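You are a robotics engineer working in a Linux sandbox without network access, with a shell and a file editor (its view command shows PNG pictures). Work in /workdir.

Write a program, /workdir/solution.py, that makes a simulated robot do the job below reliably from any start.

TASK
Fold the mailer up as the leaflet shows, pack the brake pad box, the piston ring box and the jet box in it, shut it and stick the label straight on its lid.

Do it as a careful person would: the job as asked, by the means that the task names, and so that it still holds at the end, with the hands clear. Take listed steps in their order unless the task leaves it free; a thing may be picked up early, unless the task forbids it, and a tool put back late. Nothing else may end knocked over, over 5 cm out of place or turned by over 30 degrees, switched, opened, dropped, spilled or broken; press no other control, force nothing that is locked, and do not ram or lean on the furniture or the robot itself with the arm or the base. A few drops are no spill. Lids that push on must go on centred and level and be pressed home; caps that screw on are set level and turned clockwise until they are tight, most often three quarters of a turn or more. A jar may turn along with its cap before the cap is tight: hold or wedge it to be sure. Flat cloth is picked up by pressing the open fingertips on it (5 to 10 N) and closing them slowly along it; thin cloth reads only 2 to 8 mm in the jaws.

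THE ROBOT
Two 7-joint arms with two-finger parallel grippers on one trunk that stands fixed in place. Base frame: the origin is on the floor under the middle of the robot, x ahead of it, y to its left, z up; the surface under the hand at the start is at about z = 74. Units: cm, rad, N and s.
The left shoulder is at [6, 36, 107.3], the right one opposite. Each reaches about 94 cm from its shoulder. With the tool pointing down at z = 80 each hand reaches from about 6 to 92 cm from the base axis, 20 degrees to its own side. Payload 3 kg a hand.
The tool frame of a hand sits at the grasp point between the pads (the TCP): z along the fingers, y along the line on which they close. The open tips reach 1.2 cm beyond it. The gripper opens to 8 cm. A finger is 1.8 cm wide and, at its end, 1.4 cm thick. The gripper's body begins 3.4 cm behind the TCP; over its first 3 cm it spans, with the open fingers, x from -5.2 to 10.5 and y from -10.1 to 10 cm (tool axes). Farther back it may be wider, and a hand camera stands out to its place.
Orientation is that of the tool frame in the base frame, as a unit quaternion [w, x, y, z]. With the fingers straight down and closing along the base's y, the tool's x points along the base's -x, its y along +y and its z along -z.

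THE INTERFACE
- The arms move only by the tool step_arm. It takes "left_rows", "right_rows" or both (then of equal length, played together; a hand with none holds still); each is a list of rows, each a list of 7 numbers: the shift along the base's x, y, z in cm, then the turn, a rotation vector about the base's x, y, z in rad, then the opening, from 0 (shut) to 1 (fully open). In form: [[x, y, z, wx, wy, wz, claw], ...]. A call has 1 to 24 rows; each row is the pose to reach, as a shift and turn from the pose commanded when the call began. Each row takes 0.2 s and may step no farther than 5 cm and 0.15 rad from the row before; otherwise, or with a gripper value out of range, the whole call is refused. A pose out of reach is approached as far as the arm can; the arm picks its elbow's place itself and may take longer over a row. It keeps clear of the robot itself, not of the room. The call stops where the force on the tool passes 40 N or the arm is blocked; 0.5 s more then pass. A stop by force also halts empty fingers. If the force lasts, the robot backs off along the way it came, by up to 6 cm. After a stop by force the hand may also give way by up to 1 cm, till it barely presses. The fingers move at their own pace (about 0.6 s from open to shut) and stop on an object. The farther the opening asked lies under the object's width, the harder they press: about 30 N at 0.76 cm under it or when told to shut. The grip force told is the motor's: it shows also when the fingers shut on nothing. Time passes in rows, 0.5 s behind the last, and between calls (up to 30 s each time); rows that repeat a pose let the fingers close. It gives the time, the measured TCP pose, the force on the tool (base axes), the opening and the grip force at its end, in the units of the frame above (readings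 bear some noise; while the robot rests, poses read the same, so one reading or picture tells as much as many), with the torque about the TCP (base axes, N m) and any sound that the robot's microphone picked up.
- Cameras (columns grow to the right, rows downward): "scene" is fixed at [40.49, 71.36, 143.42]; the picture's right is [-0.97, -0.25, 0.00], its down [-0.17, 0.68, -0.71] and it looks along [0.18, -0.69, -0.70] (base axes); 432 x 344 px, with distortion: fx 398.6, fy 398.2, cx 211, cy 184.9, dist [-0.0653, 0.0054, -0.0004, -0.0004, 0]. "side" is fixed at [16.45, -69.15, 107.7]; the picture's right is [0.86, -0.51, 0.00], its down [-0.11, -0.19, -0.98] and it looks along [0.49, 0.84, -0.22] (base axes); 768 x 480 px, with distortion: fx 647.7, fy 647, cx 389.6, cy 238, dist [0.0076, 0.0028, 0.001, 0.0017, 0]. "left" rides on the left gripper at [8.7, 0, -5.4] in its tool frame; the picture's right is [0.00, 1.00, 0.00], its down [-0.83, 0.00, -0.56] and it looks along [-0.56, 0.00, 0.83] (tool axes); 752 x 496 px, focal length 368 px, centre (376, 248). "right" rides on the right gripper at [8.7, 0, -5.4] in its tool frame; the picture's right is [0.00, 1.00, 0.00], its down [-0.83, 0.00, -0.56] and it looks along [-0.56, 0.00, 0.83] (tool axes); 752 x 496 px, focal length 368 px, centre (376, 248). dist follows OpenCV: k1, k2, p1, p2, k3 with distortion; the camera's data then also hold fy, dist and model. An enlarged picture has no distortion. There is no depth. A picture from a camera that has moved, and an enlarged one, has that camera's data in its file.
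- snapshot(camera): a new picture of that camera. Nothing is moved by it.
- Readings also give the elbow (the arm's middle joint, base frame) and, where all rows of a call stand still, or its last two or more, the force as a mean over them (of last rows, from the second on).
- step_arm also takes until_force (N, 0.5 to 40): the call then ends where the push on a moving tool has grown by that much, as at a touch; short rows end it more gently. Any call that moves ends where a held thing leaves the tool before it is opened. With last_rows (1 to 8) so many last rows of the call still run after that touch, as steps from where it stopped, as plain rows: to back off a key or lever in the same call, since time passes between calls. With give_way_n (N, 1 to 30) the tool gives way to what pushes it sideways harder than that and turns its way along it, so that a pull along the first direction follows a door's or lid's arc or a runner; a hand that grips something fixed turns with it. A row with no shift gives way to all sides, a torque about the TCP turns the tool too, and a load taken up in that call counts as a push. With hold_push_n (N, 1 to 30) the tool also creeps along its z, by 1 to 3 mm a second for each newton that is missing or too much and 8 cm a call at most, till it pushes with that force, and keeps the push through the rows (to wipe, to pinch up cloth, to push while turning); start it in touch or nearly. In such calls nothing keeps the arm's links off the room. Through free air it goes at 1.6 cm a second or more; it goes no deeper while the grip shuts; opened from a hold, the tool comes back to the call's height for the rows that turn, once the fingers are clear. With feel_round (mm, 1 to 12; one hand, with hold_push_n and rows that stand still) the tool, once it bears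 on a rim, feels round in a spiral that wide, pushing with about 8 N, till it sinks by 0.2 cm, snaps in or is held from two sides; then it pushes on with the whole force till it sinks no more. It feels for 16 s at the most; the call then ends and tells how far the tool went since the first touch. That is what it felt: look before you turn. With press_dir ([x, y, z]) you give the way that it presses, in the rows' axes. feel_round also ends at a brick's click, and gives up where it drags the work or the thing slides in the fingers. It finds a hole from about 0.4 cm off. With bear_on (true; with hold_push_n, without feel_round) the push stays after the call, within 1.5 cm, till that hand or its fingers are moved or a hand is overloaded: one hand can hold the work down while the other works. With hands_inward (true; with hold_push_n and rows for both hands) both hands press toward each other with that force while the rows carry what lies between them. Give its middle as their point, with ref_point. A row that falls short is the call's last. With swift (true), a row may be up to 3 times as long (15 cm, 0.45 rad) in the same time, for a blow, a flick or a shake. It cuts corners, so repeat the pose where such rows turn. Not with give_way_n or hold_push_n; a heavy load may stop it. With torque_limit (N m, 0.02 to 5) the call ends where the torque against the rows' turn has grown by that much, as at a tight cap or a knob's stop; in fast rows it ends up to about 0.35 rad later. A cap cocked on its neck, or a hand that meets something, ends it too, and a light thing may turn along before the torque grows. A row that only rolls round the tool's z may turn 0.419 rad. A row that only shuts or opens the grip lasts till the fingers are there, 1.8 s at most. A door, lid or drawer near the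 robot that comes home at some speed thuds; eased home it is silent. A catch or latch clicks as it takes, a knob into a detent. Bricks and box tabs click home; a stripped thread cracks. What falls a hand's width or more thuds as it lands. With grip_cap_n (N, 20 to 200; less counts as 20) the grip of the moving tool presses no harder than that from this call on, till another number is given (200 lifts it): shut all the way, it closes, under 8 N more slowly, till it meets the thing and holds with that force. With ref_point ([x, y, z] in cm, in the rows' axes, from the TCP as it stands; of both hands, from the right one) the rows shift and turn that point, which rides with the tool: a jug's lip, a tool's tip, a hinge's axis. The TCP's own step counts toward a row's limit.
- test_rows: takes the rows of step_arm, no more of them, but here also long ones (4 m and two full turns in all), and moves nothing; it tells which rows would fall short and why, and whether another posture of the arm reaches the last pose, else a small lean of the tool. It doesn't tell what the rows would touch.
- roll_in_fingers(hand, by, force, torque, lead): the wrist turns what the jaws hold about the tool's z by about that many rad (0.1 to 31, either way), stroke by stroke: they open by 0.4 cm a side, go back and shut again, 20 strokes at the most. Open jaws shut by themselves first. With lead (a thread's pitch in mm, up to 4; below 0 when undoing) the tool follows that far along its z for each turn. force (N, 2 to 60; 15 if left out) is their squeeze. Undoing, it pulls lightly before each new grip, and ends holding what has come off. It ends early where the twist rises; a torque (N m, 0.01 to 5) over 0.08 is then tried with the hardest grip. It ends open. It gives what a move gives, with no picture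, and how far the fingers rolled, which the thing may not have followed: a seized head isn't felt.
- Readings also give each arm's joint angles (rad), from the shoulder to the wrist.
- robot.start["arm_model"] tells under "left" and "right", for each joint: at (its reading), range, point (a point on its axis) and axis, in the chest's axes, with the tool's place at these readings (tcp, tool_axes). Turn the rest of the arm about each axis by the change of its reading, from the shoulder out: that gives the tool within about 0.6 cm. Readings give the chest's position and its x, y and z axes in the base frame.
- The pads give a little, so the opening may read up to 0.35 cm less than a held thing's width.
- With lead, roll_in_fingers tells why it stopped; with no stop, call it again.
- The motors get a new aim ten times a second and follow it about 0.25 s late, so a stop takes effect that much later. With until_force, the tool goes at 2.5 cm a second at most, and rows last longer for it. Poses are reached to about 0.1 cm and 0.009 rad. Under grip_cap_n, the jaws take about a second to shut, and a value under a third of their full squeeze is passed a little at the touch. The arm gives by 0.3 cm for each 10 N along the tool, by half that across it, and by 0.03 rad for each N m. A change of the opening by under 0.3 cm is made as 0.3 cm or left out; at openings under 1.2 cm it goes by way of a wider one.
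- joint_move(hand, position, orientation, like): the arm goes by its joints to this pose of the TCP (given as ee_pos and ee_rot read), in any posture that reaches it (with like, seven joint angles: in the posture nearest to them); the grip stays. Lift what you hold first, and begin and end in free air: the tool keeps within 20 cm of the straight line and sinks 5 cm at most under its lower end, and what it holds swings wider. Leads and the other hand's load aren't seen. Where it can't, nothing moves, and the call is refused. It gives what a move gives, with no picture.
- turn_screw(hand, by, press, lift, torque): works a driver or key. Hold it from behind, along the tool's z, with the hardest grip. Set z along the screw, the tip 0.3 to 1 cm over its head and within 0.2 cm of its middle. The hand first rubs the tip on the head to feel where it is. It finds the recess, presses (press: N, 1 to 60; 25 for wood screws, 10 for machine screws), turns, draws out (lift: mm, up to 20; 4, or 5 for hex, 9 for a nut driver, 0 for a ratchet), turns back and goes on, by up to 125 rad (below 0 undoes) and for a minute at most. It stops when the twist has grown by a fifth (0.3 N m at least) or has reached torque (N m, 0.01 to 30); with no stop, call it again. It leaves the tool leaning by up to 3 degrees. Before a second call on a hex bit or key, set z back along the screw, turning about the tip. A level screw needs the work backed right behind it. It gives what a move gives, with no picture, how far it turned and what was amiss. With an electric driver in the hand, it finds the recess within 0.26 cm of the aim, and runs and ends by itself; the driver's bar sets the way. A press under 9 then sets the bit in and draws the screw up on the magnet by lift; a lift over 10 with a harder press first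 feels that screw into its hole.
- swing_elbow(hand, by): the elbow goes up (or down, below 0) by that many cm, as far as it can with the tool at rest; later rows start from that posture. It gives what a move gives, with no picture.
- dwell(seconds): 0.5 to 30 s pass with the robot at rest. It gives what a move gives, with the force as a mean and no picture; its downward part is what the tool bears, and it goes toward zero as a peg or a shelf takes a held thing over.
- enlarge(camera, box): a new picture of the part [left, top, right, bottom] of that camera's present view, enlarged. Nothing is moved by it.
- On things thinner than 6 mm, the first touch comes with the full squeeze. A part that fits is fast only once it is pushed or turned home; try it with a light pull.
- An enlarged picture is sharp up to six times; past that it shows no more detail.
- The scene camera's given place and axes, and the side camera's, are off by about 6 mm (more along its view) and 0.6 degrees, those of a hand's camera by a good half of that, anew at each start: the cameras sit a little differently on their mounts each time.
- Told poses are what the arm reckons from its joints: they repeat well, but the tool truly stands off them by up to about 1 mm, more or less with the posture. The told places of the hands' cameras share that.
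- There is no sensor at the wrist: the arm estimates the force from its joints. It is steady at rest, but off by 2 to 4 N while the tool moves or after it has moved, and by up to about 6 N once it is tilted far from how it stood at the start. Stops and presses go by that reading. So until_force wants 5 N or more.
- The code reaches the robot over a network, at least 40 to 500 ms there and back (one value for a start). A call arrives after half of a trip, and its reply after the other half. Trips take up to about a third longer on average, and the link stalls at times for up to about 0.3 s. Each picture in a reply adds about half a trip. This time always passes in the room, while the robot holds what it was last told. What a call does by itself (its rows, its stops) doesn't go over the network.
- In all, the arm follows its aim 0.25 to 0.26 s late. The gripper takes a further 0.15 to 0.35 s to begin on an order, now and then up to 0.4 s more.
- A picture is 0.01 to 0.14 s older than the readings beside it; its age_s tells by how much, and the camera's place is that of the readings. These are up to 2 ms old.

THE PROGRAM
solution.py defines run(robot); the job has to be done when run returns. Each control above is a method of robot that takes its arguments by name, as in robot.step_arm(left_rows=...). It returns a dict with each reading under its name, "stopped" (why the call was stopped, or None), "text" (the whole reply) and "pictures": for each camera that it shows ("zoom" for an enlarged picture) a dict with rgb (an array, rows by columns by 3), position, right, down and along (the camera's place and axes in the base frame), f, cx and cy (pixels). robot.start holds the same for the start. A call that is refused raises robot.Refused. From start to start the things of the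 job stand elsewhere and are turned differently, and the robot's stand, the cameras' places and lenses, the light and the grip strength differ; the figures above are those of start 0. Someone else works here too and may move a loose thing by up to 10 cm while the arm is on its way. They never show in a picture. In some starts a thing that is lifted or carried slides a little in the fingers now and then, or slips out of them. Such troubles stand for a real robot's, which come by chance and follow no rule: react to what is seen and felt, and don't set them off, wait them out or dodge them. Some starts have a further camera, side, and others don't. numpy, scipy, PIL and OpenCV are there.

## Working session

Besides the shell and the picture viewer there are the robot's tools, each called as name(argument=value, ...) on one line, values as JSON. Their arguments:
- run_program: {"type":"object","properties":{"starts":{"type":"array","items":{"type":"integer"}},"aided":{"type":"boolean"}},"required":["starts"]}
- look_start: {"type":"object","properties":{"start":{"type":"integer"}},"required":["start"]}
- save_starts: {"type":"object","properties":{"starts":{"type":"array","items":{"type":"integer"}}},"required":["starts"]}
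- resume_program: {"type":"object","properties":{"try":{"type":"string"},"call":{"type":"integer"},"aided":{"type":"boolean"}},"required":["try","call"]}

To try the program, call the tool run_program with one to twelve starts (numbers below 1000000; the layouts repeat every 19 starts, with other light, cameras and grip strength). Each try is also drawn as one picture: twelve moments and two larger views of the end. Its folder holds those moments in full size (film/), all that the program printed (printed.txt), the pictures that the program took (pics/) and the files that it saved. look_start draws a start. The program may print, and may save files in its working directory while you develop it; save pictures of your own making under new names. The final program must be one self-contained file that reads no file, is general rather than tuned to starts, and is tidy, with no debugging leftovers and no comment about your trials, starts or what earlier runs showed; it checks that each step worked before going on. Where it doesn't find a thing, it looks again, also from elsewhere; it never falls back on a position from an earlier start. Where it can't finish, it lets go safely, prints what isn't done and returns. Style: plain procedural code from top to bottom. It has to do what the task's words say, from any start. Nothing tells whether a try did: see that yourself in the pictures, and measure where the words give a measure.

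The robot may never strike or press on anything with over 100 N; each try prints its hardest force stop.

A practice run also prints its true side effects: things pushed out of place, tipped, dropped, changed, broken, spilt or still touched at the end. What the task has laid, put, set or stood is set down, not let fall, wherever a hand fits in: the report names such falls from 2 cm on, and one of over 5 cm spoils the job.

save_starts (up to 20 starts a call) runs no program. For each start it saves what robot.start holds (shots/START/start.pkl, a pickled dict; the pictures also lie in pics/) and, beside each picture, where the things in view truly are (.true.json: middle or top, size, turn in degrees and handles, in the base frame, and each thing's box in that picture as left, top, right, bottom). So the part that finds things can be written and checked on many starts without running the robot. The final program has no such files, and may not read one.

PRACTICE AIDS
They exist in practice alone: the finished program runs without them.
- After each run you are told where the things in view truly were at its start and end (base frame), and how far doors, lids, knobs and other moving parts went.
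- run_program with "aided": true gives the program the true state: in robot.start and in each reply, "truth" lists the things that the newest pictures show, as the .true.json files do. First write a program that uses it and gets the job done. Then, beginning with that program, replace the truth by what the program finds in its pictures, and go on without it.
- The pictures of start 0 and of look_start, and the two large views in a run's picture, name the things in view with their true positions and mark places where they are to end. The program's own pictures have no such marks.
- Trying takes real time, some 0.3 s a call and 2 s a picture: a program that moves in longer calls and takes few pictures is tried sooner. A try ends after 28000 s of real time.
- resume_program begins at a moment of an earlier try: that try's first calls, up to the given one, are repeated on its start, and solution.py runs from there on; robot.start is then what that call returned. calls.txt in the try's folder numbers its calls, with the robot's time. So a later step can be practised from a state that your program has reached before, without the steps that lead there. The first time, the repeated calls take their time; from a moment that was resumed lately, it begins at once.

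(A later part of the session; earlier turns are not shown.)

```bash
cd /workdir && cat src/d_fold.py
```

```text
# ---------------------------------------------------------------- finding the blank

TABLE = 74.0
job = {}


def survey():
    """Look over the table from three pairs of places, find the blank and calibrate the cameras on it."""
    for ahead, aside in ((0, 0), (-8, 0), (6, 8), (6, -8)):
        views = []
        for place, fingers, camera in (((48, 21, 44), (sin(12), 0, -cos(12)), (-1, 0, 0)),
                                       ((44, 17, 32), -Z, Y), ((55, 19, 34), -Z, (1, 0.4, 0))):
            go({hand: (tool(vec(*place) * (1, hand, 1) + (ahead, aside, TABLE), vec(*fingers), vec(*camera) * (1, hand, 1)), 8)
                for hand in (LEFT, RIGHT)})
            views += [look(LEFT), look(RIGHT)]
        frame, _ = search_outline(views[2:], BLANK_OUTLINE, TABLE, ((0, 110), (-60, 60)), 0.4, range(-44, 45, 2))
        job["box"], share = calibrate(views, frame)
        job["edge"], contrast = find_table_edge(views, job["box"])
        note("survey", pic=False, share=share, contrast=contrast, edge=job["edge"][0, 3])
        go({hand: tool((44, 24 * hand, TABLE + 30), -Z, hand * Y) for hand in (LEFT, RIGHT)})
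        if share > 0.55:
            return
    raise Failed("the blank was not found")


def locate_label():
    """Find the label on its feeder from high up, and make sure of it from close above."""
    level, edge = TABLE + FEEDER_TOP, job["edge"][0, 3]
    for x, y in ((20, -26), (20, -40), (8, -30), (30, -18)):
        go({RIGHT: (tool((edge + x, job["box"][1, 3] + y, TABLE + 40), -Z, -X), 8)})
        frame, _ = find_label(look(RIGHT), level, ((edge + 8, edge + 48), (-62, job["box"][1, 3])))
        go({RIGHT: frame @ tool((-4, 0, 18), -Z, -X)})
        job["label"], share = find_label(look(RIGHT), level, [(middle - 14, middle + 14) for middle in frame[:2, 3]])
        note("label", pic=False, xy=job["label"][:2, 3], yaw=yaw_of(job["label"]), share=share)
        if share > 0.75:
            return
    raise Failed("the label was not found")


def within_reach(hand, place):
    """Whether a hand that points down at this place is far enough from its shoulder for the elbow to bend so far."""
    return np.linalg.norm(place[:2] - SHOULDER * (1, hand)) > 27


def feeder_in(frame):
    """Points that cover the label and its feeder from above, in this frame."""
    parts = (((-1.85, -6, 0), (9.95, 6, 0)), ((-4.25, -3, 0), (0, 3, 0)))
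    return apply(inverse(frame), np.vstack([filled(job["label"], *part) for part in parts]))


def flipping_place():
    """Where to flip the base: so far forward that the tuck flap is within reach and the side wall clears the feeder."""
    askew = max(0, yaw_of(inverse(job["edge"]) @ job["box"]))
    for pull in np.arange(0, 20, 0.5):
        place = job["box"] @ shift(-pull, 0, 0) @ turn(Z, -askew, vec(28, 0, 0))
        crease = apply(place, (HALF_DEPTH, 0, 0))[0]
        x, y, _ = feeder_in(place).T
        if crease < job["edge"][0, 3] + 5 or crease < 45 and np.all((x > 16.5) | (y < -26.5)):
            break
    return place


def folding_places(middle):
    """Where to fold the front ears, and where the rest: at the table's edge, with room in front of the feeder."""
    at_edge = job["edge"] @ shift(HALF_DEPTH + 1.2, apply(inverse(job["edge"]), middle)[1], 0)
    for job["aside"] in np.arange(0, 8.6, 0.5):
        place = at_edge @ shift(0, job["aside"], 0)
        x, y, _ = feeder_in(place).T
        roomy = np.hypot((x - 16.7).clip(0), (np.abs(y + 19) - 8).clip(0)).min() > 1.8
        if roomy and within_reach(RIGHT, apply(place, (-8, -13.7, 0))):
            break
    for first in [place] + [at_edge @ shift(inward, 0, 0) for inward in np.arange(0, 9, 0.5)]:
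        if all(within_reach(hand, apply(first, (-8, 13.7 * hand, 0))) for hand in (LEFT, RIGHT)):
            break
    return first, place


def in_box(frame):
    return job["box"] @ frame


def leave(hand, way):
    """Draw a hand off what it pressed on, and take up its measured place again."""
    pins.pop(hand, None)
    go({hand: shift(*way) @ aim[hand]})
    aim[hand] = measured(hand)


def press_down(hand, target, depth):
    """Come down on a place until the fingers touch, then go on by depth."""
    go({hand: shift(0, 0, 0.9) @ target})
    aim[hand] = measured(hand)
    if move({hand: shift(0, 0, -0.6) @ target}, step=0.15, until_force=5):
        raise Failed("the fingers touched nothing")
    go({hand: shift(0, 0, -depth) @ aim[hand]})
    pins[hand] = depth


def pinch(hand, layers, what):
    """Shut a hand on so many layers of card."""
    set_jaws(hand, 0, grip_cap_n=200)
    note("pinch " + what)
    if not -0.2 < opening(hand) - layers * CARD < 0.4:
        raise Failed(f"the fingers missed {what}")


def overhang(point):
    return -apply(inverse(job["edge"]) @ job["box"], point)[0]


def view_pose(hand):
    return in_box(tool((0, 19.5 * hand, 27), -Z, hand * Y))


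def refind_blank(hand):
    """Look at the flat blank again and take up its true place; how far that is from where it was thought to lie."""
    before, view = job["box"], look(hand)
    job["box"], share = fit_flat([view], before, BLANK_OUTLINE)
    if share < 0.5:
        window = [(middle - 48, middle + 48) for middle in before[:2, 3]]
        frame, _ = search_outline([view], BLANK_OUTLINE, TABLE, window, 0.4, range(-44, 45, 2))
        job["box"], share = max((job["box"], share), fit_flat([view], frame, BLANK_OUTLINE), key=lambda fit: fit[1])
    note("blank", pic=False, share=share)
    return np.linalg.norm(job["box"][:3, 3] - before[:3, 3])


def refind_side(hand):
    """Take up the blank's true place from the outline of the side wall that still lies flat under this hand."""
    go({hand: (view_pose(hand), 8)})
    view, outline = look(hand), side_outline(hand)
    frame, share = fit_flat([view], job["box"], outline)
    if share < 0.6:
        window = [(middle - 42, middle + 42) for middle in job["box"][:2, 3]]
        frame, _ = search_outline([view], outline, TABLE, window, 0.3, yaw_of(job["box"]) + np.arange(-20, 21, 2))
        frame, share = fit_flat([view], frame, outline)
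    if share < 0.6:
        raise Failed("the blank was lost from sight")
    job["box"] = frame
    note("side", pic=False, share=share)


def drag_spot(hand, lean):
    """The hand on the side wall; leaning back, it leaves the front wall to the other."""
    nearer = max(0, hand * yaw_of(inverse(job["edge"]) @ job["box"]))
    return in_box(tool((-2.5 + 0.12 * lean + 0.2 * nearer, 12.0 * hand, CARD + 1.3), (-sin(lean), 0, -cos(lean)), -X))


def drag_blank(pin, lean):
    """Press on the blank and pull it forward until its front wall stands out over the table's edge."""
    for _ in range(3):
        go({pin: shift(0, 0, 3) @ drag_spot(pin, lean), -pin: view_pose(-pin)})
        if refind_blank(-pin) < 0.8:
            break
    press_down(pin, drag_spot(pin, lean), 0.55)
    for _ in range(8):
        refind_blank(-pin)
        missing = 2.3 - overhang((-13.2, -7.5 * pin, 0))
        if missing < 0.3:
            return
        way = -min(missing, 4) * job["edge"][:3, 0]
        go({pin: shift(*(1.15 * way)) @ aim[pin]}, step=0.6)
        job["box"] = shift(*(0.9 * way)) @ job["box"]
    raise Failed("the blank did not slide to the table's edge")


def drag_to_edge():
    """Bring the blank to the table's edge; one hand stays on it, and the one at its nearer corner will lift it."""
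    first = LEFT if yaw_of(inverse(job["edge"]) @ job["box"]) > 0 else RIGHT
    if not within_reach(first, vec(job["edge"][0, 3] - 2, job["box"][1, 3] + 7.2 * first)):
        first = -first
    job["first"], pin = first, -first
    go({pin: shift(0, 0, 22) @ drag_spot(pin, 0), first: view_pose(first)})
    drag_blank(pin, 0)
    leave(pin, (0, 0, 3))
    drag_blank(pin, 28)


def front_grip(hand, depth=3.0, gap=0.0, tilt=0.0):
    """The hand on the flat front wall, in the blank's frame; tilt lifts it off that plane about the wall's edge."""
    edge = vec(-13.2, 7.2 * hand, CARD / 2)
    grip = turn(Z, -10 * hand, edge) @ tool(edge + (depth - TIP) * X + gap * Z, X, hand * Y)
    return turn(Y, tilt, edge) @ grip


def take_front_wall():
    """Hook one finger under the front wall's edge, swing the wall up between the fingers and pinch it."""
    hand = job["first"]

    def fork(angle, depth, width, pitch=70):
        frame = panel_pose("front", {"front": angle}) @ front_grip(hand, depth, width / 2 - CARD / 2, pitch - angle)
        return in_box(frame), width

    def back(frame, up):
        return shift(*(up * Z - 1.4 * job["box"][:3, 0])) @ frame

    under = fork(0, 2.1, 8)[0]
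    go({hand: [back(fork(0, 2.1, 8, 90)[0], 10), back(under, 3.5)]})
    go({hand: [back(under, 0), under]}, step=1.0)
    go({hand: [fork(a, 2.1 + max(0, a - 35) / 25, 8) for a in range(0, 56, 5)]}, step=1.0)
    go({hand: [fork(55, 2.9, w) for w in (7, 6, 5, 4, 3, 2, 2)] + [fork(a, 3.0, 2) for a in (60, 65, 70)]}, step=1.0)
    go({hand: [(in_box(panel_pose("front", {"front": 70}) @ front_grip(hand)), 1.3)] * 2})
    pinch(hand, 1, "the front wall")
    go({hand: [in_box(panel_pose("front", {"front": a}) @ front_grip(hand)) for a in range(75, 91, 5)]})


def flipped(hand, angle, lean):
    """The hand on the front wall while the base stands on the back crease at this angle."""
    hinge = vec(HALF_DEPTH, 0, CARD / 2 + 0.15 * min(1, angle / 30))
    return in_box(turn(Y, angle, hinge) @ panel_pose("front", {"front": lean - angle}) @ front_grip(hand))


def flap_pin(hand):
    return tool((28.3, 5.7 * hand, CARD + TIP + 0.3), (-sin(12), 0, -cos(12)), (-1, -0.6 * hand, 0))


def crease_back_wall():
    """Hold the tuck flap down and swing the base over by its front wall, so that the back wall stays raised."""
    hand = job["first"]
    pin = -hand
    leave(pin, (2, 0, 9))
    go({pin: (in_box(tool((6, 22 * pin, 22), -Z, -X)), 0)})
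    go({hand: flipped(hand, 10, 90)})
    first, job["place"] = folding_places(job["box"][:3, 3])
    job["box"] = flipping_place()
    go({hand: flipped(hand, 10, 90)}, step=1.5, spin=0.06)
    spot = in_box(flap_pin(pin))
    go({pin: [in_box(tool((22, 13 * pin, 17), -Z, -X)), shift(0, 0, 7) @ spot]})
    press_down(pin, spot, 0.55)
    go({hand: [flipped(hand, a, 90 + a / 14) for a in range(16, 137, 8)]})
    note("flipped")
    wait(20)
    go({hand: [flipped(hand, a, 90 + a / 14) for a in range(130, 79, -10)]})
    leave(pin, (0, 0, 2))
    go({pin: [shift(0, 0, 8) @ spot, in_box(tool((24, 15 * pin, 16), -Z, -X)), in_box(tool((10, 32 * pin, 25), -Z, -X))]})
    go({hand: [flipped(hand, a, 90 + a / 14) for a in range(72, 7, -8)]})
    job["box"] = first
    go({hand: flipped(hand, 8, 90)}, step=1.5, spin=0.06)
    go({hand: flipped(hand, 1, 90)}, step=0.4)
    pin_side_wall(pin)
    let_go = shift(*(-1.8 * job["box"][:3, 0])) @ aim[hand]
    go({hand: [(None, 4), (None, 8), (None, 8), let_go, shift(0, 0, 6) @ let_go]}, step=1.5)
    refind_side(hand)
    if pin == LEFT:
        change_pin(RIGHT)


def pin_side_wall(hand):
    spot = in_box(tool((0.7, 19.6 * hand, CARD + TIP), -Z, hand * Y))
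    go({hand: (shift(0, 0, 14) @ spot, 7)})
    raise_elbow(hand)
    go({hand: shift(0, 0, 3) @ spot})
    press_down(hand, spot, 0.85)


def front_push(hand, angle):
    """The hand, shut and upright, against the front wall's edge or, once that has passed the top, on its face."""
    folded = panel_pose("front", {"front": angle})
    tip = apply(folded, (-HALF_DEPTH - WALL, 0, 0)) - 1.77 * Z if angle < 90 else apply(folded, (-HALF_DEPTH - 5.3, 0, 0))
    return in_box(tool(tip + (-0.9, 5.5 * hand, TIP), -Z, -X))


def set_front_wall(hand):
    before = shift(*(-1.5 * job["box"][:3, 0])) @ front_push(hand, 32)
    go({hand: [(shift(0, 0, 14) @ before, 0), before]})
    go({hand: [front_push(hand, a) for a in range(32, 141, 6)]}, step=1.0)
    go({hand: [front_push(hand, a) for a in range(142, 159, 2)]}, step=0.3, slack=2.5)
    wait(28)
    go({hand: [front_push(hand, a) for a in range(155, 69, -5)]}, step=0.8)
    leave(hand, (0, 0, 6))
    note("set", pic=False)


def ear_fork(hand, angle):
    """The hand astride the front ear from above, with the ear at this angle."""
    crease = vec(-HALF_DEPTH - 0.2, EAR_Y * hand, 0)
    return in_box(turn(Z, -hand * angle, crease) @ tool(crease + (0, 4.0 * hand, 3.3 + TIP), -Z, -hand * Y))


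def front_ear_way(hand):
    """Poses and jaw widths that lead one finger round the front ear's crease while the other backs the wall."""
    way = []
    for angle in range(30, 161, 10):
        x = -HALF_DEPTH + 3.8 * sin(angle) - 0.15 * cos(angle) - 2.0 * np.clip((100 - angle) / 50, 0, 1)
        y = EAR_Y + 3.8 * cos(angle) + 0.15 * sin(angle) + 0.9
        backing = -HALF_DEPTH - 0.15 - 1.3 * np.clip((150 - angle) / 30, 0, 1)
        width = max(3.0 if angle < 130 else 1.3, x - backing)
        way.append((tool((x - width / 2, y * hand, 3.3 + TIP), -Z, hand * Y), width))
    return way + [(tool((-HALF_DEPTH + 0.15, 6.8 * hand, 3.3 + TIP), -Z, hand * Y), 1.3)]


def fold_front_ear(hand):
    astride = shift(*(-0.9 * job["box"][:3, 0])) @ ear_fork(hand, 0)
    go({hand: [(shift(0, 0, 9) @ astride, 5), astride]})
    go({hand: [(ear_fork(hand, 0), 1.0)] * 3})
    go({hand: [ear_fork(hand, a) for a in range(10, 141, 10)]})
    wait(3)
    go({hand: [ear_fork(hand, a) for a in range(130, 79, -10)]})
    go({hand: shift(0, 0, 5.5) @ aim[hand]})
    way = [(in_box(p), width) for p, width in front_ear_way(hand)]
    go({hand: [(shift(0, 0, 5.5) @ way[0][0], way[0][1]), way[0]]})
    go({hand: way[:8]}, step=0.6)
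    go({hand: way[8:]}, step=0.3)
    pinch(hand, 2, "a front ear")
    wait(2)


def release_front_ear(hand):
    go({hand: [(in_box(p), width) for p, width in front_ear_way(hand)[-1:-10:-1]]}, step=0.4)
    go({hand: shift(*(2 * hand * job["box"][:3, 1])) @ aim[hand]})
    leave(hand, (0, 0, 9))
    note("ear set")


def from_side(hand, x, y, pitch=24):
    """A hand that comes in from its side as low as it can, with the middle between its fingertips over this place."""
    height = CARD + 0.45 + 5.17 * cos(pitch) - 5.7 * sin(pitch)
    return tool((x, y * hand, height), (0, -hand * cos(pitch), -sin(pitch)), Z) @ shift(0, 0, -TIP)


def back_ear_way(hand):
    way = [(from_side(hand, x, y, 36), width) for x, y, width in ((6.3, 16.4, 7), (6.3, 14.2, 7), (4.3, 14.2, 7), (4.0, 14.2, 6))]
    for angle in range(0, 126, 5):
        width = max(0.0, 5.2 - angle / 14)
        x = HALF_DEPTH - 4.2 * sin(angle) + 0.15 * cos(angle) - FINGER * np.clip((angle - 75) / 40, 0, 1)
        y = EAR_Y + 4.2 * cos(angle) + 0.15 * sin(angle) + 0.5
        way.append((from_side(hand, x - width / 2, y, np.interp(angle, (45, 100), (36, 24))), width))
    return way


def back_hold(hand):
    return from_side(hand, HALF_DEPTH - 0.15, 7.4)


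def back_squeeze_way(hand):
    wide, middle = 5.5, 6.6
    astride = from_side(hand, middle, 7.4)
    return [(in_box(from_side(hand, middle, 15.5)), wide), (in_box(astride), wide)] + [
        (in_box(between(astride, back_hold(hand), k / 8)), wide + (1.3 - wide) * k / 8) for k in range(1, 9)]


def fold_back_ear(hand):
    way = [(in_box(p), width) for p, width in back_ear_way(hand)]
    above = shift(*(4 * hand * job["box"][:3, 1] + 14 * Z)) @ way[0][0]
    go({hand: [(in_box(tool((1, 24 * hand, 18), -Z, hand * Y)), 7), above, shift(0, 0, 3) @ way[0][0]]})
    go({hand: way[:2]}, step=1.0)
    go({hand: way[2:]}, step=0.6)
    wait(3)
    way = back_squeeze_way(hand)
    go({hand: [in_box(from_side(hand, 2, 11)), in_box(from_side(hand, 2, 15.5))] + way[:1] * 3}, step=1.0)
    go({hand: way[1:]}, step=0.6)
    pinch(hand, 2, "a back ear")


def release_back_wall(hand):
    way = back_squeeze_way(hand)[::-1]
    go({hand: way}, step=0.8)
    go({hand: shift(*(4 * hand * job["box"][:3, 1] + 14 * Z)) @ aim[hand]})
    aim[hand] = measured(hand)
    note("released")


def slide_mailer(hand, place):
    """Slide the mailer to a place with the hand that holds it."""
    go({hand: place @ inverse(job["box"]) @ aim[hand]}, step=0.8)
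    job["box"] = place


def change_pin(hand):
    """Hold the blank down with this hand and free the other."""
    pin_side_wall(hand)
    leave(-hand, (0, 0, 14))


def fold_front_ears():
    set_front_wall(LEFT)
    fold_front_ear(LEFT)
    release_front_ear(LEFT)
    change_pin(LEFT)
    fold_front_ear(RIGHT)
    if np.linalg.norm(job["place"][:2, 3] - job["box"][:2, 3]) > 0.6:
        leave(LEFT, (0, 0, 3))
        slide_mailer(RIGHT, job["place"])
        pin_side_wall(LEFT)
    release_front_ear(RIGHT)


def fold_back_ears():
    fold_back_ear(RIGHT)
    release_back_wall(RIGHT)
    go({RIGHT: in_box(tool((1, -24, 18), -Z, -Y))})
    change_pin(RIGHT)
    fold_back_ear(LEFT)
    leave(RIGHT, (0, 0, 14))


def side_point(hand, outer, roll, along, inner):
    """A point on the outside of a side wall, measured from its top, with the outer wall and the roll at these angles."""
    first = np.interp(roll, (0, 100, 180), (0, 68, 90))
    folds = {("outer", hand): outer, ("top", hand): first, ("inner", hand): roll - first}
    if inner:
        return apply(panel_pose(("inner", hand), folds), (0, (17.61 + along) * hand, 0))
    return apply(panel_pose(("outer", hand), folds), (0, (16.92 - along) * hand, 0))


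def leaning(hand, lean, tip, width, inner=False):
    """A hand that leans out to its side with its jaws across the side wall.

    tip is the end of the outer finger's pad, or with inner the far edge of the inner fingertip.
    """
    across = width / 2 + FINGER if inner else -width / 2
    return in_box(tool(tip - 0.3 * X, (0, -hand * sin(lean), -cos(lean)), -X) @ shift(0, hand * across, -TIP)), width


def raise_side_wall(hand):
    """Tip the box with the other hand, get a finger under the side wall, stand it up and begin the roll."""
    refind_side(hand)
    level = aim[-hand]
    tipped = in_box(turn(X, 6 * hand, vec(0, -14.7 * hand, 0))) @ inverse(job["box"]) @ level
    under = leaning(hand, 45, vec(0, 22.9 * hand, 1.7), 8)[0]
    outside = shift(*(2.5 * hand * job["box"][:3, 1])) @ under
    go({hand: [shift(0, 0, 14) @ outside, shift(0, 0, 3) @ outside]})
    go({-hand: tipped}, spin=0.03)
    go({hand: [outside, under]}, step=0.8)
    way = []
    for outer in range(12, 91, 6):
        sunk = np.interp(outer, (12, 40, 90), (2.0, 2.8, 3.3))
        edge = side_point(hand, outer, outer / 9, 6.84, True)
        slant = min(45, 90 - outer * 10 / 9)
        way.append(leaning(hand, 45, edge - sunk * vec(0, hand * sin(slant), cos(slant)), 8))
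    go({hand: way[:1], -hand: level}, step=0.5, spin=0.03)
    go({hand: way[1:]}, step=0.8)
    bend = [leaning(hand, 45, side_point(hand, 90, roll, 3.3, True), 8) for roll in range(15, 41, 5)]
    go({hand: bend}, step=0.4)
    wait(8)
    go({hand: bend[::-1] + way[:4:-1]})
    clear = aim[hand] @ shift(0, 0, -5)
    go({hand: [clear] + [(clear @ shift(0, 4 * hand, 0), 0)] * 4})


def roll_pose(hand, roll):
    """The hand with one fingertip on the outer wall and one on the inner."""
    low = side_point(hand, 90, roll, np.interp(roll, (60, 100, 170), (1.2, 2.8, 3.5)), False)
    high = side_point(hand, 90, roll, np.interp(roll, (60, 100, 170), (2.2, 3.0, 3.5)), True)
    span = high - low
    return leaning(hand, np.degrees(np.arctan2(span[2], -hand * span[1])), low, np.linalg.norm(span))


def roll_side_wall(hand):
    def push(outer, roll, width):
        return leaning(hand, 45, side_point(hand, outer, roll, 3.5, True), width, inner=True)

    go({hand: push(32, 20, 0)})
    go({hand: [push(outer, 20, 0) for outer in range(35, 91, 5)] + [push(90, roll, 0) for roll in (26, 32, 38)]}, step=0.6)
    go({hand: [push(90, 38, width) for width in (1.5, 1.5, 2, 2.5, 3, 3.5, 4, 4.5, 4.5, 4.5)]})
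    note("opened", pic=False)
    go({hand: [roll_pose(hand, roll) for roll in range(60, 141, 5)]}, step=0.4, spin=0.05)
    note("140")
    lock_side_wall(hand)


def astride_wall(hand, lean, reach):
    """The hand astride a rolled wall, its inner fingertip this far inside the wall's outer face."""
    off = 2.4 * sin(max(0, -lean))
    return leaning(hand, lean, vec(0.3, (HALF_WIDTH + CARD / 2 + off) * hand, 3.4), reach + off)


def rock_wall(hand):
    """Close on the wall with the inner finger rising, so that the tabs ride over the base, then rock them down."""
    closing = ((-10, 2.9), (-10, 2.4), (-7.7, 1.9), (-5, 1.5), (0, 0.9))
    go({hand: [astride_wall(hand, *stop) for stop in closing for _ in range(3)]}, step=0.3, spin=0.04)
    tab("closed", hand)
    grip = inverse(job["box"]) @ aim[hand]
    inward = shift(0, 0, -0.35) @ turn(X, 13 * hand, vec(0, (HALF_WIDTH + CARD / 2) * hand, 4.6))
    go({hand: in_box(inward @ grip)}, step=0.3, spin=0.03)
    tab("inward", hand)


def lock_side_wall(hand):
    """Work the tabs into their slots and press the wall home with the palm, which then sinks lower than before."""
    go({hand: astride_wall(hand, 5, 3.2)}, step=0.3, spin=0.04)
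    state["sounds"] = ""
    for attempt in range(5):
        rock_wall(hand)
        if attempt or "click" in state["sounds"]:
            over = astride_wall(hand, 0, 1.0)[0]
            go({hand: [(None, 1.8)] * 3 + [over]}, spin=0.05)
            move({hand: shift(0, 0, -1.4) @ over}, step=0.1, until_force=18)
            depth = measured(hand)[2, 3] - TIP - job["box"][2, 3]
            tab("pressed %.2f" % depth, hand)
            go({hand: over})
            if depth < 2.87:
                return
    raise Failed("a side wall did not lock")


def let_go_of_wall(hand):
    go({hand: [(None, 1.5), (None, 3.5), (None, 3.5)]})
    go({hand: shift(0, 0, 9) @ aim[hand]})
    aim[hand] = measured(hand)
    note("off", clicks=state["sounds"].count("click"))


def hold_front_wall(hand):
    grip = in_box(tool((-HALF_DEPTH - 0.1, 7.0 * hand, 5.4), -Z, hand * Y))
    go({hand: [(shift(0, 0, 8) @ grip, 4), grip]})
    go({hand: [(None, 1.3)] * 3})
    pinch(hand, 1, "the front wall")


def let_go_of_front_wall(hand):
    """Slide the mailer back by as much as it was set aside for folding, and let go of it."""
    slide_mailer(hand, job["box"] @ shift(0, -job["aside"], 0))
    go({hand: [(None, 1.5), (None, 4), (None, 4)]})
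    go({hand: [shift(0, 0, 9) @ aim[hand], park(hand)], -hand: park(-hand)})
```

```bash
cd /workdir && cat src/e_pack.py src/f_shut.py src/g_label.py src/x_exp.py
```

```text
# ---------------------------------------------------------------- packing

# Where each box goes on the mailer's floor, and how far in front of its middle it is gripped.
SLOTS = {"brake pad box": (0.2, 3.6, 0.0), "jet box": (-2.75, -2.75, -0.2), "piston ring box": (2.4, -2.9, 1.9)}


def hand_blocks(width):
    """The hand as blocks in its own frame, each as lows and highs."""
    half = width / 2
    blocks = [((-2.1, -10.1, -5), (2.1, 10.1, -3.4)), ((-3.2, -10.1, -10), (3.2, 10.1, -5)), ((3, -2.2, -9.5), (10.5, 2.2, -3.5)),
              ((-5.2, -1.7, -8.5), (0, 1.7, -4.5)), ((-5, -5, -28), (5, 5, -10))]
    for side in (1, -1):
        blocks += [((-0.9, side * half, -1.2), (0.9, side * (half + FINGER), TIP)),
                   ((-1, side * half, -3.4), (1, side * (half + 2.4), -1.2))]
    return np.sort(np.array(blocks, float), 1)


def clearance(frame, width, points):
    blocks = hand_blocks(width)
    outside = np.abs(apply(inverse(frame), points)[:, None] - blocks.mean(1)) - (blocks[:, 1] - blocks[:, 0]) / 2
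    return float((np.linalg.norm(outside.clip(0), axis=2) + outside.max(2).clip(None, 0)).min())


def filled(frame, low, high, spacing=0.7):
    axes = [np.linspace(a, b, int((b - a) / spacing) + 2) for a, b in zip(low, high)]
    return apply(frame, np.stack(np.meshgrid(*axes), -1).reshape(-1, 3))


def leaflet_points(view):
    """Points in the leaflet, which shows as a large pale patch at the back and leans away from its foot."""
    level, cell = job["box"][2, 3], 0.5
    xs, ys = job["edge"][0, 3] + np.arange(30, 62, cell), np.arange(-20, 60, cell)
    redder, greener, brighter = colours(view, wood_colour(view))
    pale, seen = plan_view({**view, "pale": np.float32((redder + greener < -0.2) & (brighter > 0.6))}, "pale", shift(0, 0, level), xs, ys)
    count, parts, sizes, _ = cv2.connectedComponentsWithStats(np.uint8(seen & (pale > 0.5)))
    wide = [k for k in range(1, count) if sizes[k, cv2.CC_STAT_WIDTH] * cell > 14]
    rows, columns = np.nonzero(np.isin(parts, wide))
    feet = [(xs[rows[columns == column].min()], ys[column]) for column in np.unique(columns)]
    points = [(x + 0.25 * height + back, y, level + height) for x, y in feet for height in range(1, 30, 2) for back in (0, 2, 4)]
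    return np.array(points).reshape(-1, 3)


def obstacles(name, boxes, leaflet):
    points = [leaflet, filled(job["box"], (-6.3, -10, 0), (6.3, 10, RIM), 1.2), filled(job["box"], (5.5, -14.9, 7), (8.5, 14.9, 26), 1.2)]
    return np.vstack(points + [filled(frame, *corners(CARTONS[other])[[0, 6]]) for other, frame in boxes.items() if other != name])


def carton_grip(name, frame):
    """The hand on a box, so high that the box hangs well below the fingertips."""
    return frame @ tool((-SLOTS[name][2], 0, CARTONS[name][2] - 0.85 + TIP), -Z, -X)


def open_for(name):
    return CARTONS[name][1] + 1.2


def best_grip(name, boxes, leaflet):
    """Of the ways round in which a box fits its slot, the one that leaves the hand most room."""
    points, choices = obstacles(name, boxes, leaflet), []
    for angle in range(0, 360, 90 if CARTONS[name][0] == CARTONS[name][1] else 180):
        frame = boxes[name] @ turn(Z, angle)
        roll = np.degrees(attitude(carton_grip(name, frame))[2])
        room = min(clearance(shift(0, 0, up) @ carton_grip(name, frame), open_for(name), points) for up in (0, 4, 8))
        if -100 < roll < 160:
            choices.append((min(room, 1.2) - abs(roll) / 900, frame))
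    return max(choices, key=lambda choice: choice[0])


def park(hand):
    return in_box(tool((-2, 27 * hand, 24), -Z, hand * Y)), 8


def look_into_mailer(hand):
    """Look at the folded mailer from above, take up its true place and give the picture."""
    for reach in (3, 11, 11, 11):
        go({hand: in_box(tool((-4, 2 * hand, 30), (-sin(10), 0, -cos(10)), -X))})
        view = look(hand)
        frame, share = find_mailer(view, job["box"], reach)
        if share > 0.6:
            moved = np.linalg.norm(frame[:3, 3] - job["box"][:3, 3])
            job["box"] = frame
            if moved < 2.5:
                return view
    raise Failed("the folded mailer was not found")


def in_mailer(place):
    return bool(np.all(np.abs(apply(inverse(job["box"]), place)[:2]) < (HALF_DEPTH, HALF_WIDTH)))


def find_cartons(names):
    """Look over the table beside the mailer, from several places if need be, for the boxes and the leaflet."""
    level, found, leaflet = job["box"][2, 3], {}, []

    def wanted(place):
        return not in_mailer(place) and 0 < place[0] - job["edge"][0, 3] < 56 and place[1] > job["box"][1, 3] - 15

    for x, y in ((11, 24), (0, 30), (18, 10), (18, 36)):
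        go({LEFT: (in_box(tool((x, y, 40), -Z, -X)), 8)})
        view = look(LEFT)
        leaflet.append(leaflet_points(view))
        for name in names:
            fit = None if name in found else find_block(view, name, CARTONS[name], level, wanted)
            if fit and fit[1] < 0.35:
                found[name] = fit[0]
        if len(found) == len(names):
            break
    return found, np.vstack(leaflet)


def pick_carton(name, boxes, leaflet):
    """Look at a box closely and take it; whether the hand holds it."""
    level = job["box"][2, 3]
    grip = carton_grip(name, best_grip(name, boxes, leaflet)[1])
    go({LEFT: [shift(0, 0, 28) @ grip, shift(0, 0, 12) @ grip]})
    for _ in range(2):
        fit = find_block(look(LEFT), name, CARTONS[name], level, lambda place: np.linalg.norm(place - boxes[name][:3, 3]) < 4)
        if not fit or fit[1] > 0.35:
            go({LEFT: shift(0, 0, 16) @ aim[LEFT]})
            return False
        boxes[name] = fit[0]
        grip = carton_grip(name, best_grip(name, boxes, leaflet)[1])
        go({LEFT: (shift(0, 0, 5) @ grip, 8)})
    note("hover", pic=False, xy=fit[0][:2, 3], yaw=yaw_of(fit[0]), misfit=fit[1])
    go({LEFT: (shift(0, 0, 1.6) @ grip, open_for(name))})
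    if move({LEFT: grip}, step=0.4, until_force=8):
        set_jaws(LEFT, 0, grip_cap_n=20)
    for height in (4, 28):
        move({LEFT: shift(0, 0, height) @ grip}, step=height / 7 + 0.5, carrying=True)
    return holds(name)


def holds(name):
    return abs(opening(LEFT) - CARTONS[name][1]) < 0.6


def place_carton(name, push):
    """Lower the held box into its slot, leaning so that the hand's body dips between the walls, and push it back."""
    x, y, _ = SLOTS[name]
    look_into_mailer(LEFT)
    if not holds(name):
        return
    frame = shift(x, y, CARD + 1.15) @ turn(X, 9 * np.sign(y))
    grip = in_box(carton_grip(name, frame))
    back = -1.5 * job["box"][:3, 0]
    go({LEFT: [shift(*(back + 22 * Z)) @ grip, shift(*(back + 9 * Z)) @ grip, shift(0, 0, 7) @ grip]}, step=3)
    move({LEFT: grip}, step=0.5, until_force=8)
    go({LEFT: shift(*(push * job["box"][:3, 0])) @ aim[LEFT]}, step=0.2)
    note("lowered")
    set_jaws(LEFT, CARTONS[name][1] + 0.6)
    go({LEFT: [shift(0, 0, 7) @ aim[LEFT], shift(*(back + 9 * Z)) @ grip]}, step=1.5)


def pack():
    """Put the boxes in one by one, in their order where there is room to grip them, until all are seen inside."""
    missing = list(CARTONS)
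    for _ in range(8):
        boxes, leaflet = find_cartons(missing)
        if not boxes:
            break
        name = max((name for name in CARTONS if name in boxes), key=lambda name: min(0.1, best_grip(name, boxes, leaflet)[0]))
        note("chosen", pic=False, room=best_grip(name, boxes, leaflet)[0], leaf=len(leaflet))
        if pick_carton(name, boxes, leaflet):
            place_carton(name, 0.9 if missing == ["jet box"] else 0)
        set_jaws(LEFT, jaws[LEFT] or 8)
        view = look_into_mailer(LEFT)
        missing = [name for name in CARTONS if not find_block(view, name, CARTONS[name], job["box"][2, 3] + CARD, in_mailer)]
        if not missing:
            go({LEFT: park(LEFT)})
            return
    raise Failed("not packed: the " + " and the ".join(missing))


# ---------------------------------------------------------------- shutting

LID_AT = 6.4


def hold_side_wall(hand):
    """Pinch a side wall so near the lid that the back of the hand keeps the lid upright."""
    grip = in_box(tool((0.6, 9.5 * hand, 5.4), -Z, -X))
    over = shift(*(-2 * job["box"][:3, 0])) @ grip
    go({hand: [(shift(0, 0, 16) @ over, 3.5), shift(0, 0, 5) @ over, grip]})
    go({hand: [(None, 1.8)] * 3})
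    pinch(hand, 3, "a side wall")


def beside_lid(hand, front, rear, y):
    """A hand that comes in level from its side, with its pads at these places along the mailer."""
    return in_box(tool(((front + rear) / 2, y * hand, 13.6), (0, -hand * cos(8), -sin(8)), Z) @ shift(0, 0, -TIP)), rear - front


def wing_way(hand):
    """One finger leads the wing round its crease while the other stays behind the lid."""
    way = []
    for angle in range(0, 161, 5):
        radius = np.interp(angle, (60, 130), (4.2, 2.9))
        front = LID_AT - radius * sin(angle) + 0.15 * cos(angle) + FINGER * np.clip((100 - angle) / 25, 0, 1)
        rear = max(front + 1.3, LID_AT + np.interp(angle, (110, 150), (1.4, 0.2)))
        way.append(beside_lid(hand, front, rear, WING_Y + radius * cos(angle) + 0.15 * sin(angle)))
    return way


def fold_wing(hand):
    outside, behind = (beside_lid(hand, 9.0, 10.3, y) for y in (18, 12.9))
    go({hand: [park(hand), (shift(*(4 * hand * job["box"][:3, 1] + 6 * Z)) @ outside[0], 1.3), outside]})
    go({hand: behind}, step=2)
    way = wing_way(hand)
    go({hand: way[:19]}, step=0.5)
    go({hand: way[19:]}, step=0.25)
    go({hand: beside_lid(hand, LID_AT - 0.8, LID_AT + 0.5, 6.0)})
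    pinch(hand, 2, "a wing")


def release_wing(hand):
    go({hand: wing_way(hand)[:17:-1]}, step=0.4)
    go({hand: shift(*(5 * hand * job["box"][:3, 1])) @ aim[hand]}, step=1.5)
    go({hand: [shift(*(6 * hand * job["box"][:3, 1] + 8 * Z)) @ aim[hand], park(hand)]})
    note("wing set")


def lid_frame(lid):
    """The lid's frame when it has come this far from upright: x runs to the flap's crease, z out of its inner face."""
    return turn(Y, -lid, vec(HALF_DEPTH + 0.1, 0, 7.26)) @ shift(HALF_DEPTH + 0.15, 0, 7.26) @ turn(Y, -89)


def over_flap(hand, lid, flap, room=0.0, radius=4.2):
    """The hand across the flap's crease: one fingertip on the flap, the other this far off the lid."""
    across, along = vec(sin(33), 0, cos(33)), vec(-cos(33), 0, sin(33))
    touch = vec(12 + radius * cos(flap) + 0.15 * sin(flap), 2 * hand, radius * sin(flap) - 0.15 * cos(flap))
    pad = touch - across * FINGER * np.clip((65 - flap) / 20, 0, 1)
    width = max(1.3, (pad[2] + 0.15 + room) / cos(33))
    return in_box(lid_frame(lid) @ tool(pad - across * width / 2, along, hand * Y) @ shift(0, 0, -TIP)), width


def fold_flap(hand):
    behind = shift(*(1.5 * job["box"][:3, 0])) @ over_flap(hand, 0, 0)[0]
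    go({hand: [(in_box(tool((-1, 18 * hand, 31), -Z, hand * Y)), 1.3), shift(0, 0, 7) @ behind, behind]})
    go({hand: [over_flap(hand, 0, flap, 1.5) for flap in range(0, 91, 5)]}, step=0.4)
    go({hand: [over_flap(hand, 0, flap, room) for flap, room in ((96, 1.5), (102, 1.2), (108, 0.8), (110, 0.4), (110, 0.2), (110, 0.2))]}, step=0.3)
    note("flap 110")


def lower_lid(hand):
    go({hand: [over_flap(hand, lid, 117, -0.2) for lid in range(2, 59, 2)]}, step=0.4)
    note("lid 58")
    go({hand: [over_flap(hand, lid, 117, -0.2) for lid in range(60, 67, 2)]}, step=0.4)
    note("lid 66")


def on_lid(hand, lid, tilt, width, radius=8.4):
    """The hand with its rear fingertip on the lid and the other out in front of it."""
    tip = apply(lid_frame(lid), (radius, 2 * hand, -CARD / 2))
    return in_box(tool(tip, (sin(tilt), 0, -cos(tilt)), hand * Y) @ shift(0, -hand * width / 2, -TIP)), width


def push_lid_down(hand):
    go({hand: [on_lid(hand, 67, 20, 5.0), on_lid(hand, 69, 10, 5.5), on_lid(hand, 72, 0, 6.2)]}, step=0.4, spin=0.05)
    go({hand: [on_lid(hand, lid, 0, 6.2) for lid in range(74, 87, 2)]}, step=0.3)
    move({hand: shift(0, 0, -1.5) @ aim[hand]}, step=0.1, until_force=12)
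    note("lid down", z=aim[hand][2, 3] - TIP - 74)
    wait(3)
    go({hand: shift(0, 0, 6) @ aim[hand]}, step=1)
    wait(1)
    note("lid free")
    go({hand: shift(0, 0, 8) @ aim[hand]})


# ---------------------------------------------------------------- the label

PINCH, PITCH = 1.5, 30


def label_grip(tip, width=0.0, pitch=PITCH):
    """The right hand pointing along the label and a little down, with its lower pad's end at this point."""
    return tool(tip, (cos(pitch), 0, -sin(pitch)), -Y) @ shift(0, -width / 2, -TIP)


def take_label():
    """Get a finger under the label's free end, lift and pinch that end, and peel the label off."""
    def at(x, z, width):
        return job["label"] @ label_grip(vec(x - LABEL[0] / 2, 0, z), width), width

    go({RIGHT: [at(-4, 12, 4), at(-2, 1.5, 4), at(-1.5, -1.3, 4)]}, step=2)
    go({RIGHT: at(PINCH, -1.3, 4)}, step=0.6)
    go({RIGHT: [at(PINCH, -0.6, 4), at(PINCH + 0.25, 0.9, 4)]}, step=0.3)
    go({RIGHT: [at(PINCH + 0.25, 0.9, width) for width in (3.5, 3, 2.5, 2, 1.5, 1, 0.5, 0, 0, 0)]})
    go({RIGHT: at(PINCH + 1.2, 4.5, 0)}, step=0.3)
    go({RIGHT: at(PINCH + 1.2, 12.0, 0)}, step=1.5)


def label_place():
    return in_box(shift(0.1, -2, 7.15))


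def on_label(x, width):
    """The left hand with both fingertips on the label, leaning away from the right hand."""
    return label_place() @ tool((x, 0, 0), (-sin(8), 0, -cos(8)), X) @ shift(0, 0, -TIP), width


def lay_label():
    def at(x, z, width=0):
        return label_place() @ label_grip(vec(x + PINCH - LABEL[0] / 2, 0, z), width), width

    go({RIGHT: [at(1.2, 13), at(1.2, 6)]}, step=2.5)
    go({RIGHT: [at(1.2, 4.0), at(0.6, 2.9), at(0.1, 1.6)]}, step=0.35)
    spot, width = on_label(3.0, 1.5)
    over = [(in_box(tool((10, 14, 22), -Z, X + Y)), width), shift(0, 0, 8) @ spot @ shift(3, 0, 0)]
    go({LEFT: over + [shift(0, 0, 2) @ spot]})
    press_down(LEFT, spot, 0.35)
    note("label pinned", at=(0, -2, 8), r=10)
    go({RIGHT: [at(0.1, 1.6, width) for width in (0.5, 1, 1.5, 2, 2, 2)]})
    go({RIGHT: at(-1.5, 1.6, 2)}, step=0.15)
    go({RIGHT: at(-4, 1.6, 2)}, step=0.4)
    leave(LEFT, (0, 0, 2))
    go({LEFT: over[::-1]})
    go({RIGHT: [at(-4, 10, 2), park(RIGHT)]})


def press_label():
    """Press the label on all over, from its far end to its near end."""
    for x in (2.9, 0, -2.9):
        for width in (0, 2.8):
            spot = label_place() @ tool((x, 0, TIP + 0.03 * x), -Z, -X)
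            go({LEFT: [(shift(0, 0, 2.5 if x < 2 or width else 8) @ spot, width)] * 3})
            press_down(LEFT, spot, 0.35)
            wait(1)
            note("pressed", pic=False)
            leave(LEFT, (0, 0, 2.5))


def check_label():
    go({LEFT: (shift(0, 0, 8) @ aim[LEFT], 8)})
    view = look_into_mailer(LEFT)
    window = [(middle - 14, middle + 14) for middle in job["box"][:2, 3]]
    frame, share = find_label(view, TABLE + 7.2, window)
    local = inverse(job["box"]) @ frame
    note("label on lid", at=(0, -2, 8), r=12, xy=local[:2, 3], yaw=yaw_of(local), share=share)
    go({LEFT: park(LEFT)})


def tab(tag, hand=RIGHT, pic=False):
    n = NAME[hand]
    if not DEV.get("notes", True): return
    o = state["robot"].enlarge(camera="scene", box=[0, 0, 432, 344]) if not pic else None
    if pic:
        note(tag, at=(0, 8.5 * hand, 1), r=7); T = DEV["truth"]
    else:
        T = {t["name"]: t for t in o.get("truth", [])}; save_ck(str(DEV["n"]))
    a, b, c = (T["mailer %s %s" % (n, k)]["now"] for k in ("outer wall", "wall top", "inner wall"))
    y = -7.07 * cos(a) - 0.69 * cos(a + b) - 7.18 * cos(a + b + c); z = 0.15 + 7.07 * sin(a) + 0.69 * sin(a + b) + 7.18 * sin(a + b + c)
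    print("[%d] %s o%.1f t%.1f i%.1f tab y%.2f z%.2f | F%s w%.2f z%.2f clicks %d" % (DEV["n"], tag, a, b, c, y, z, np.round(force(hand)).astype(int), opening(hand), measured(hand)[2, 3] - TIP - 74, state["sounds"].count("click")))
```

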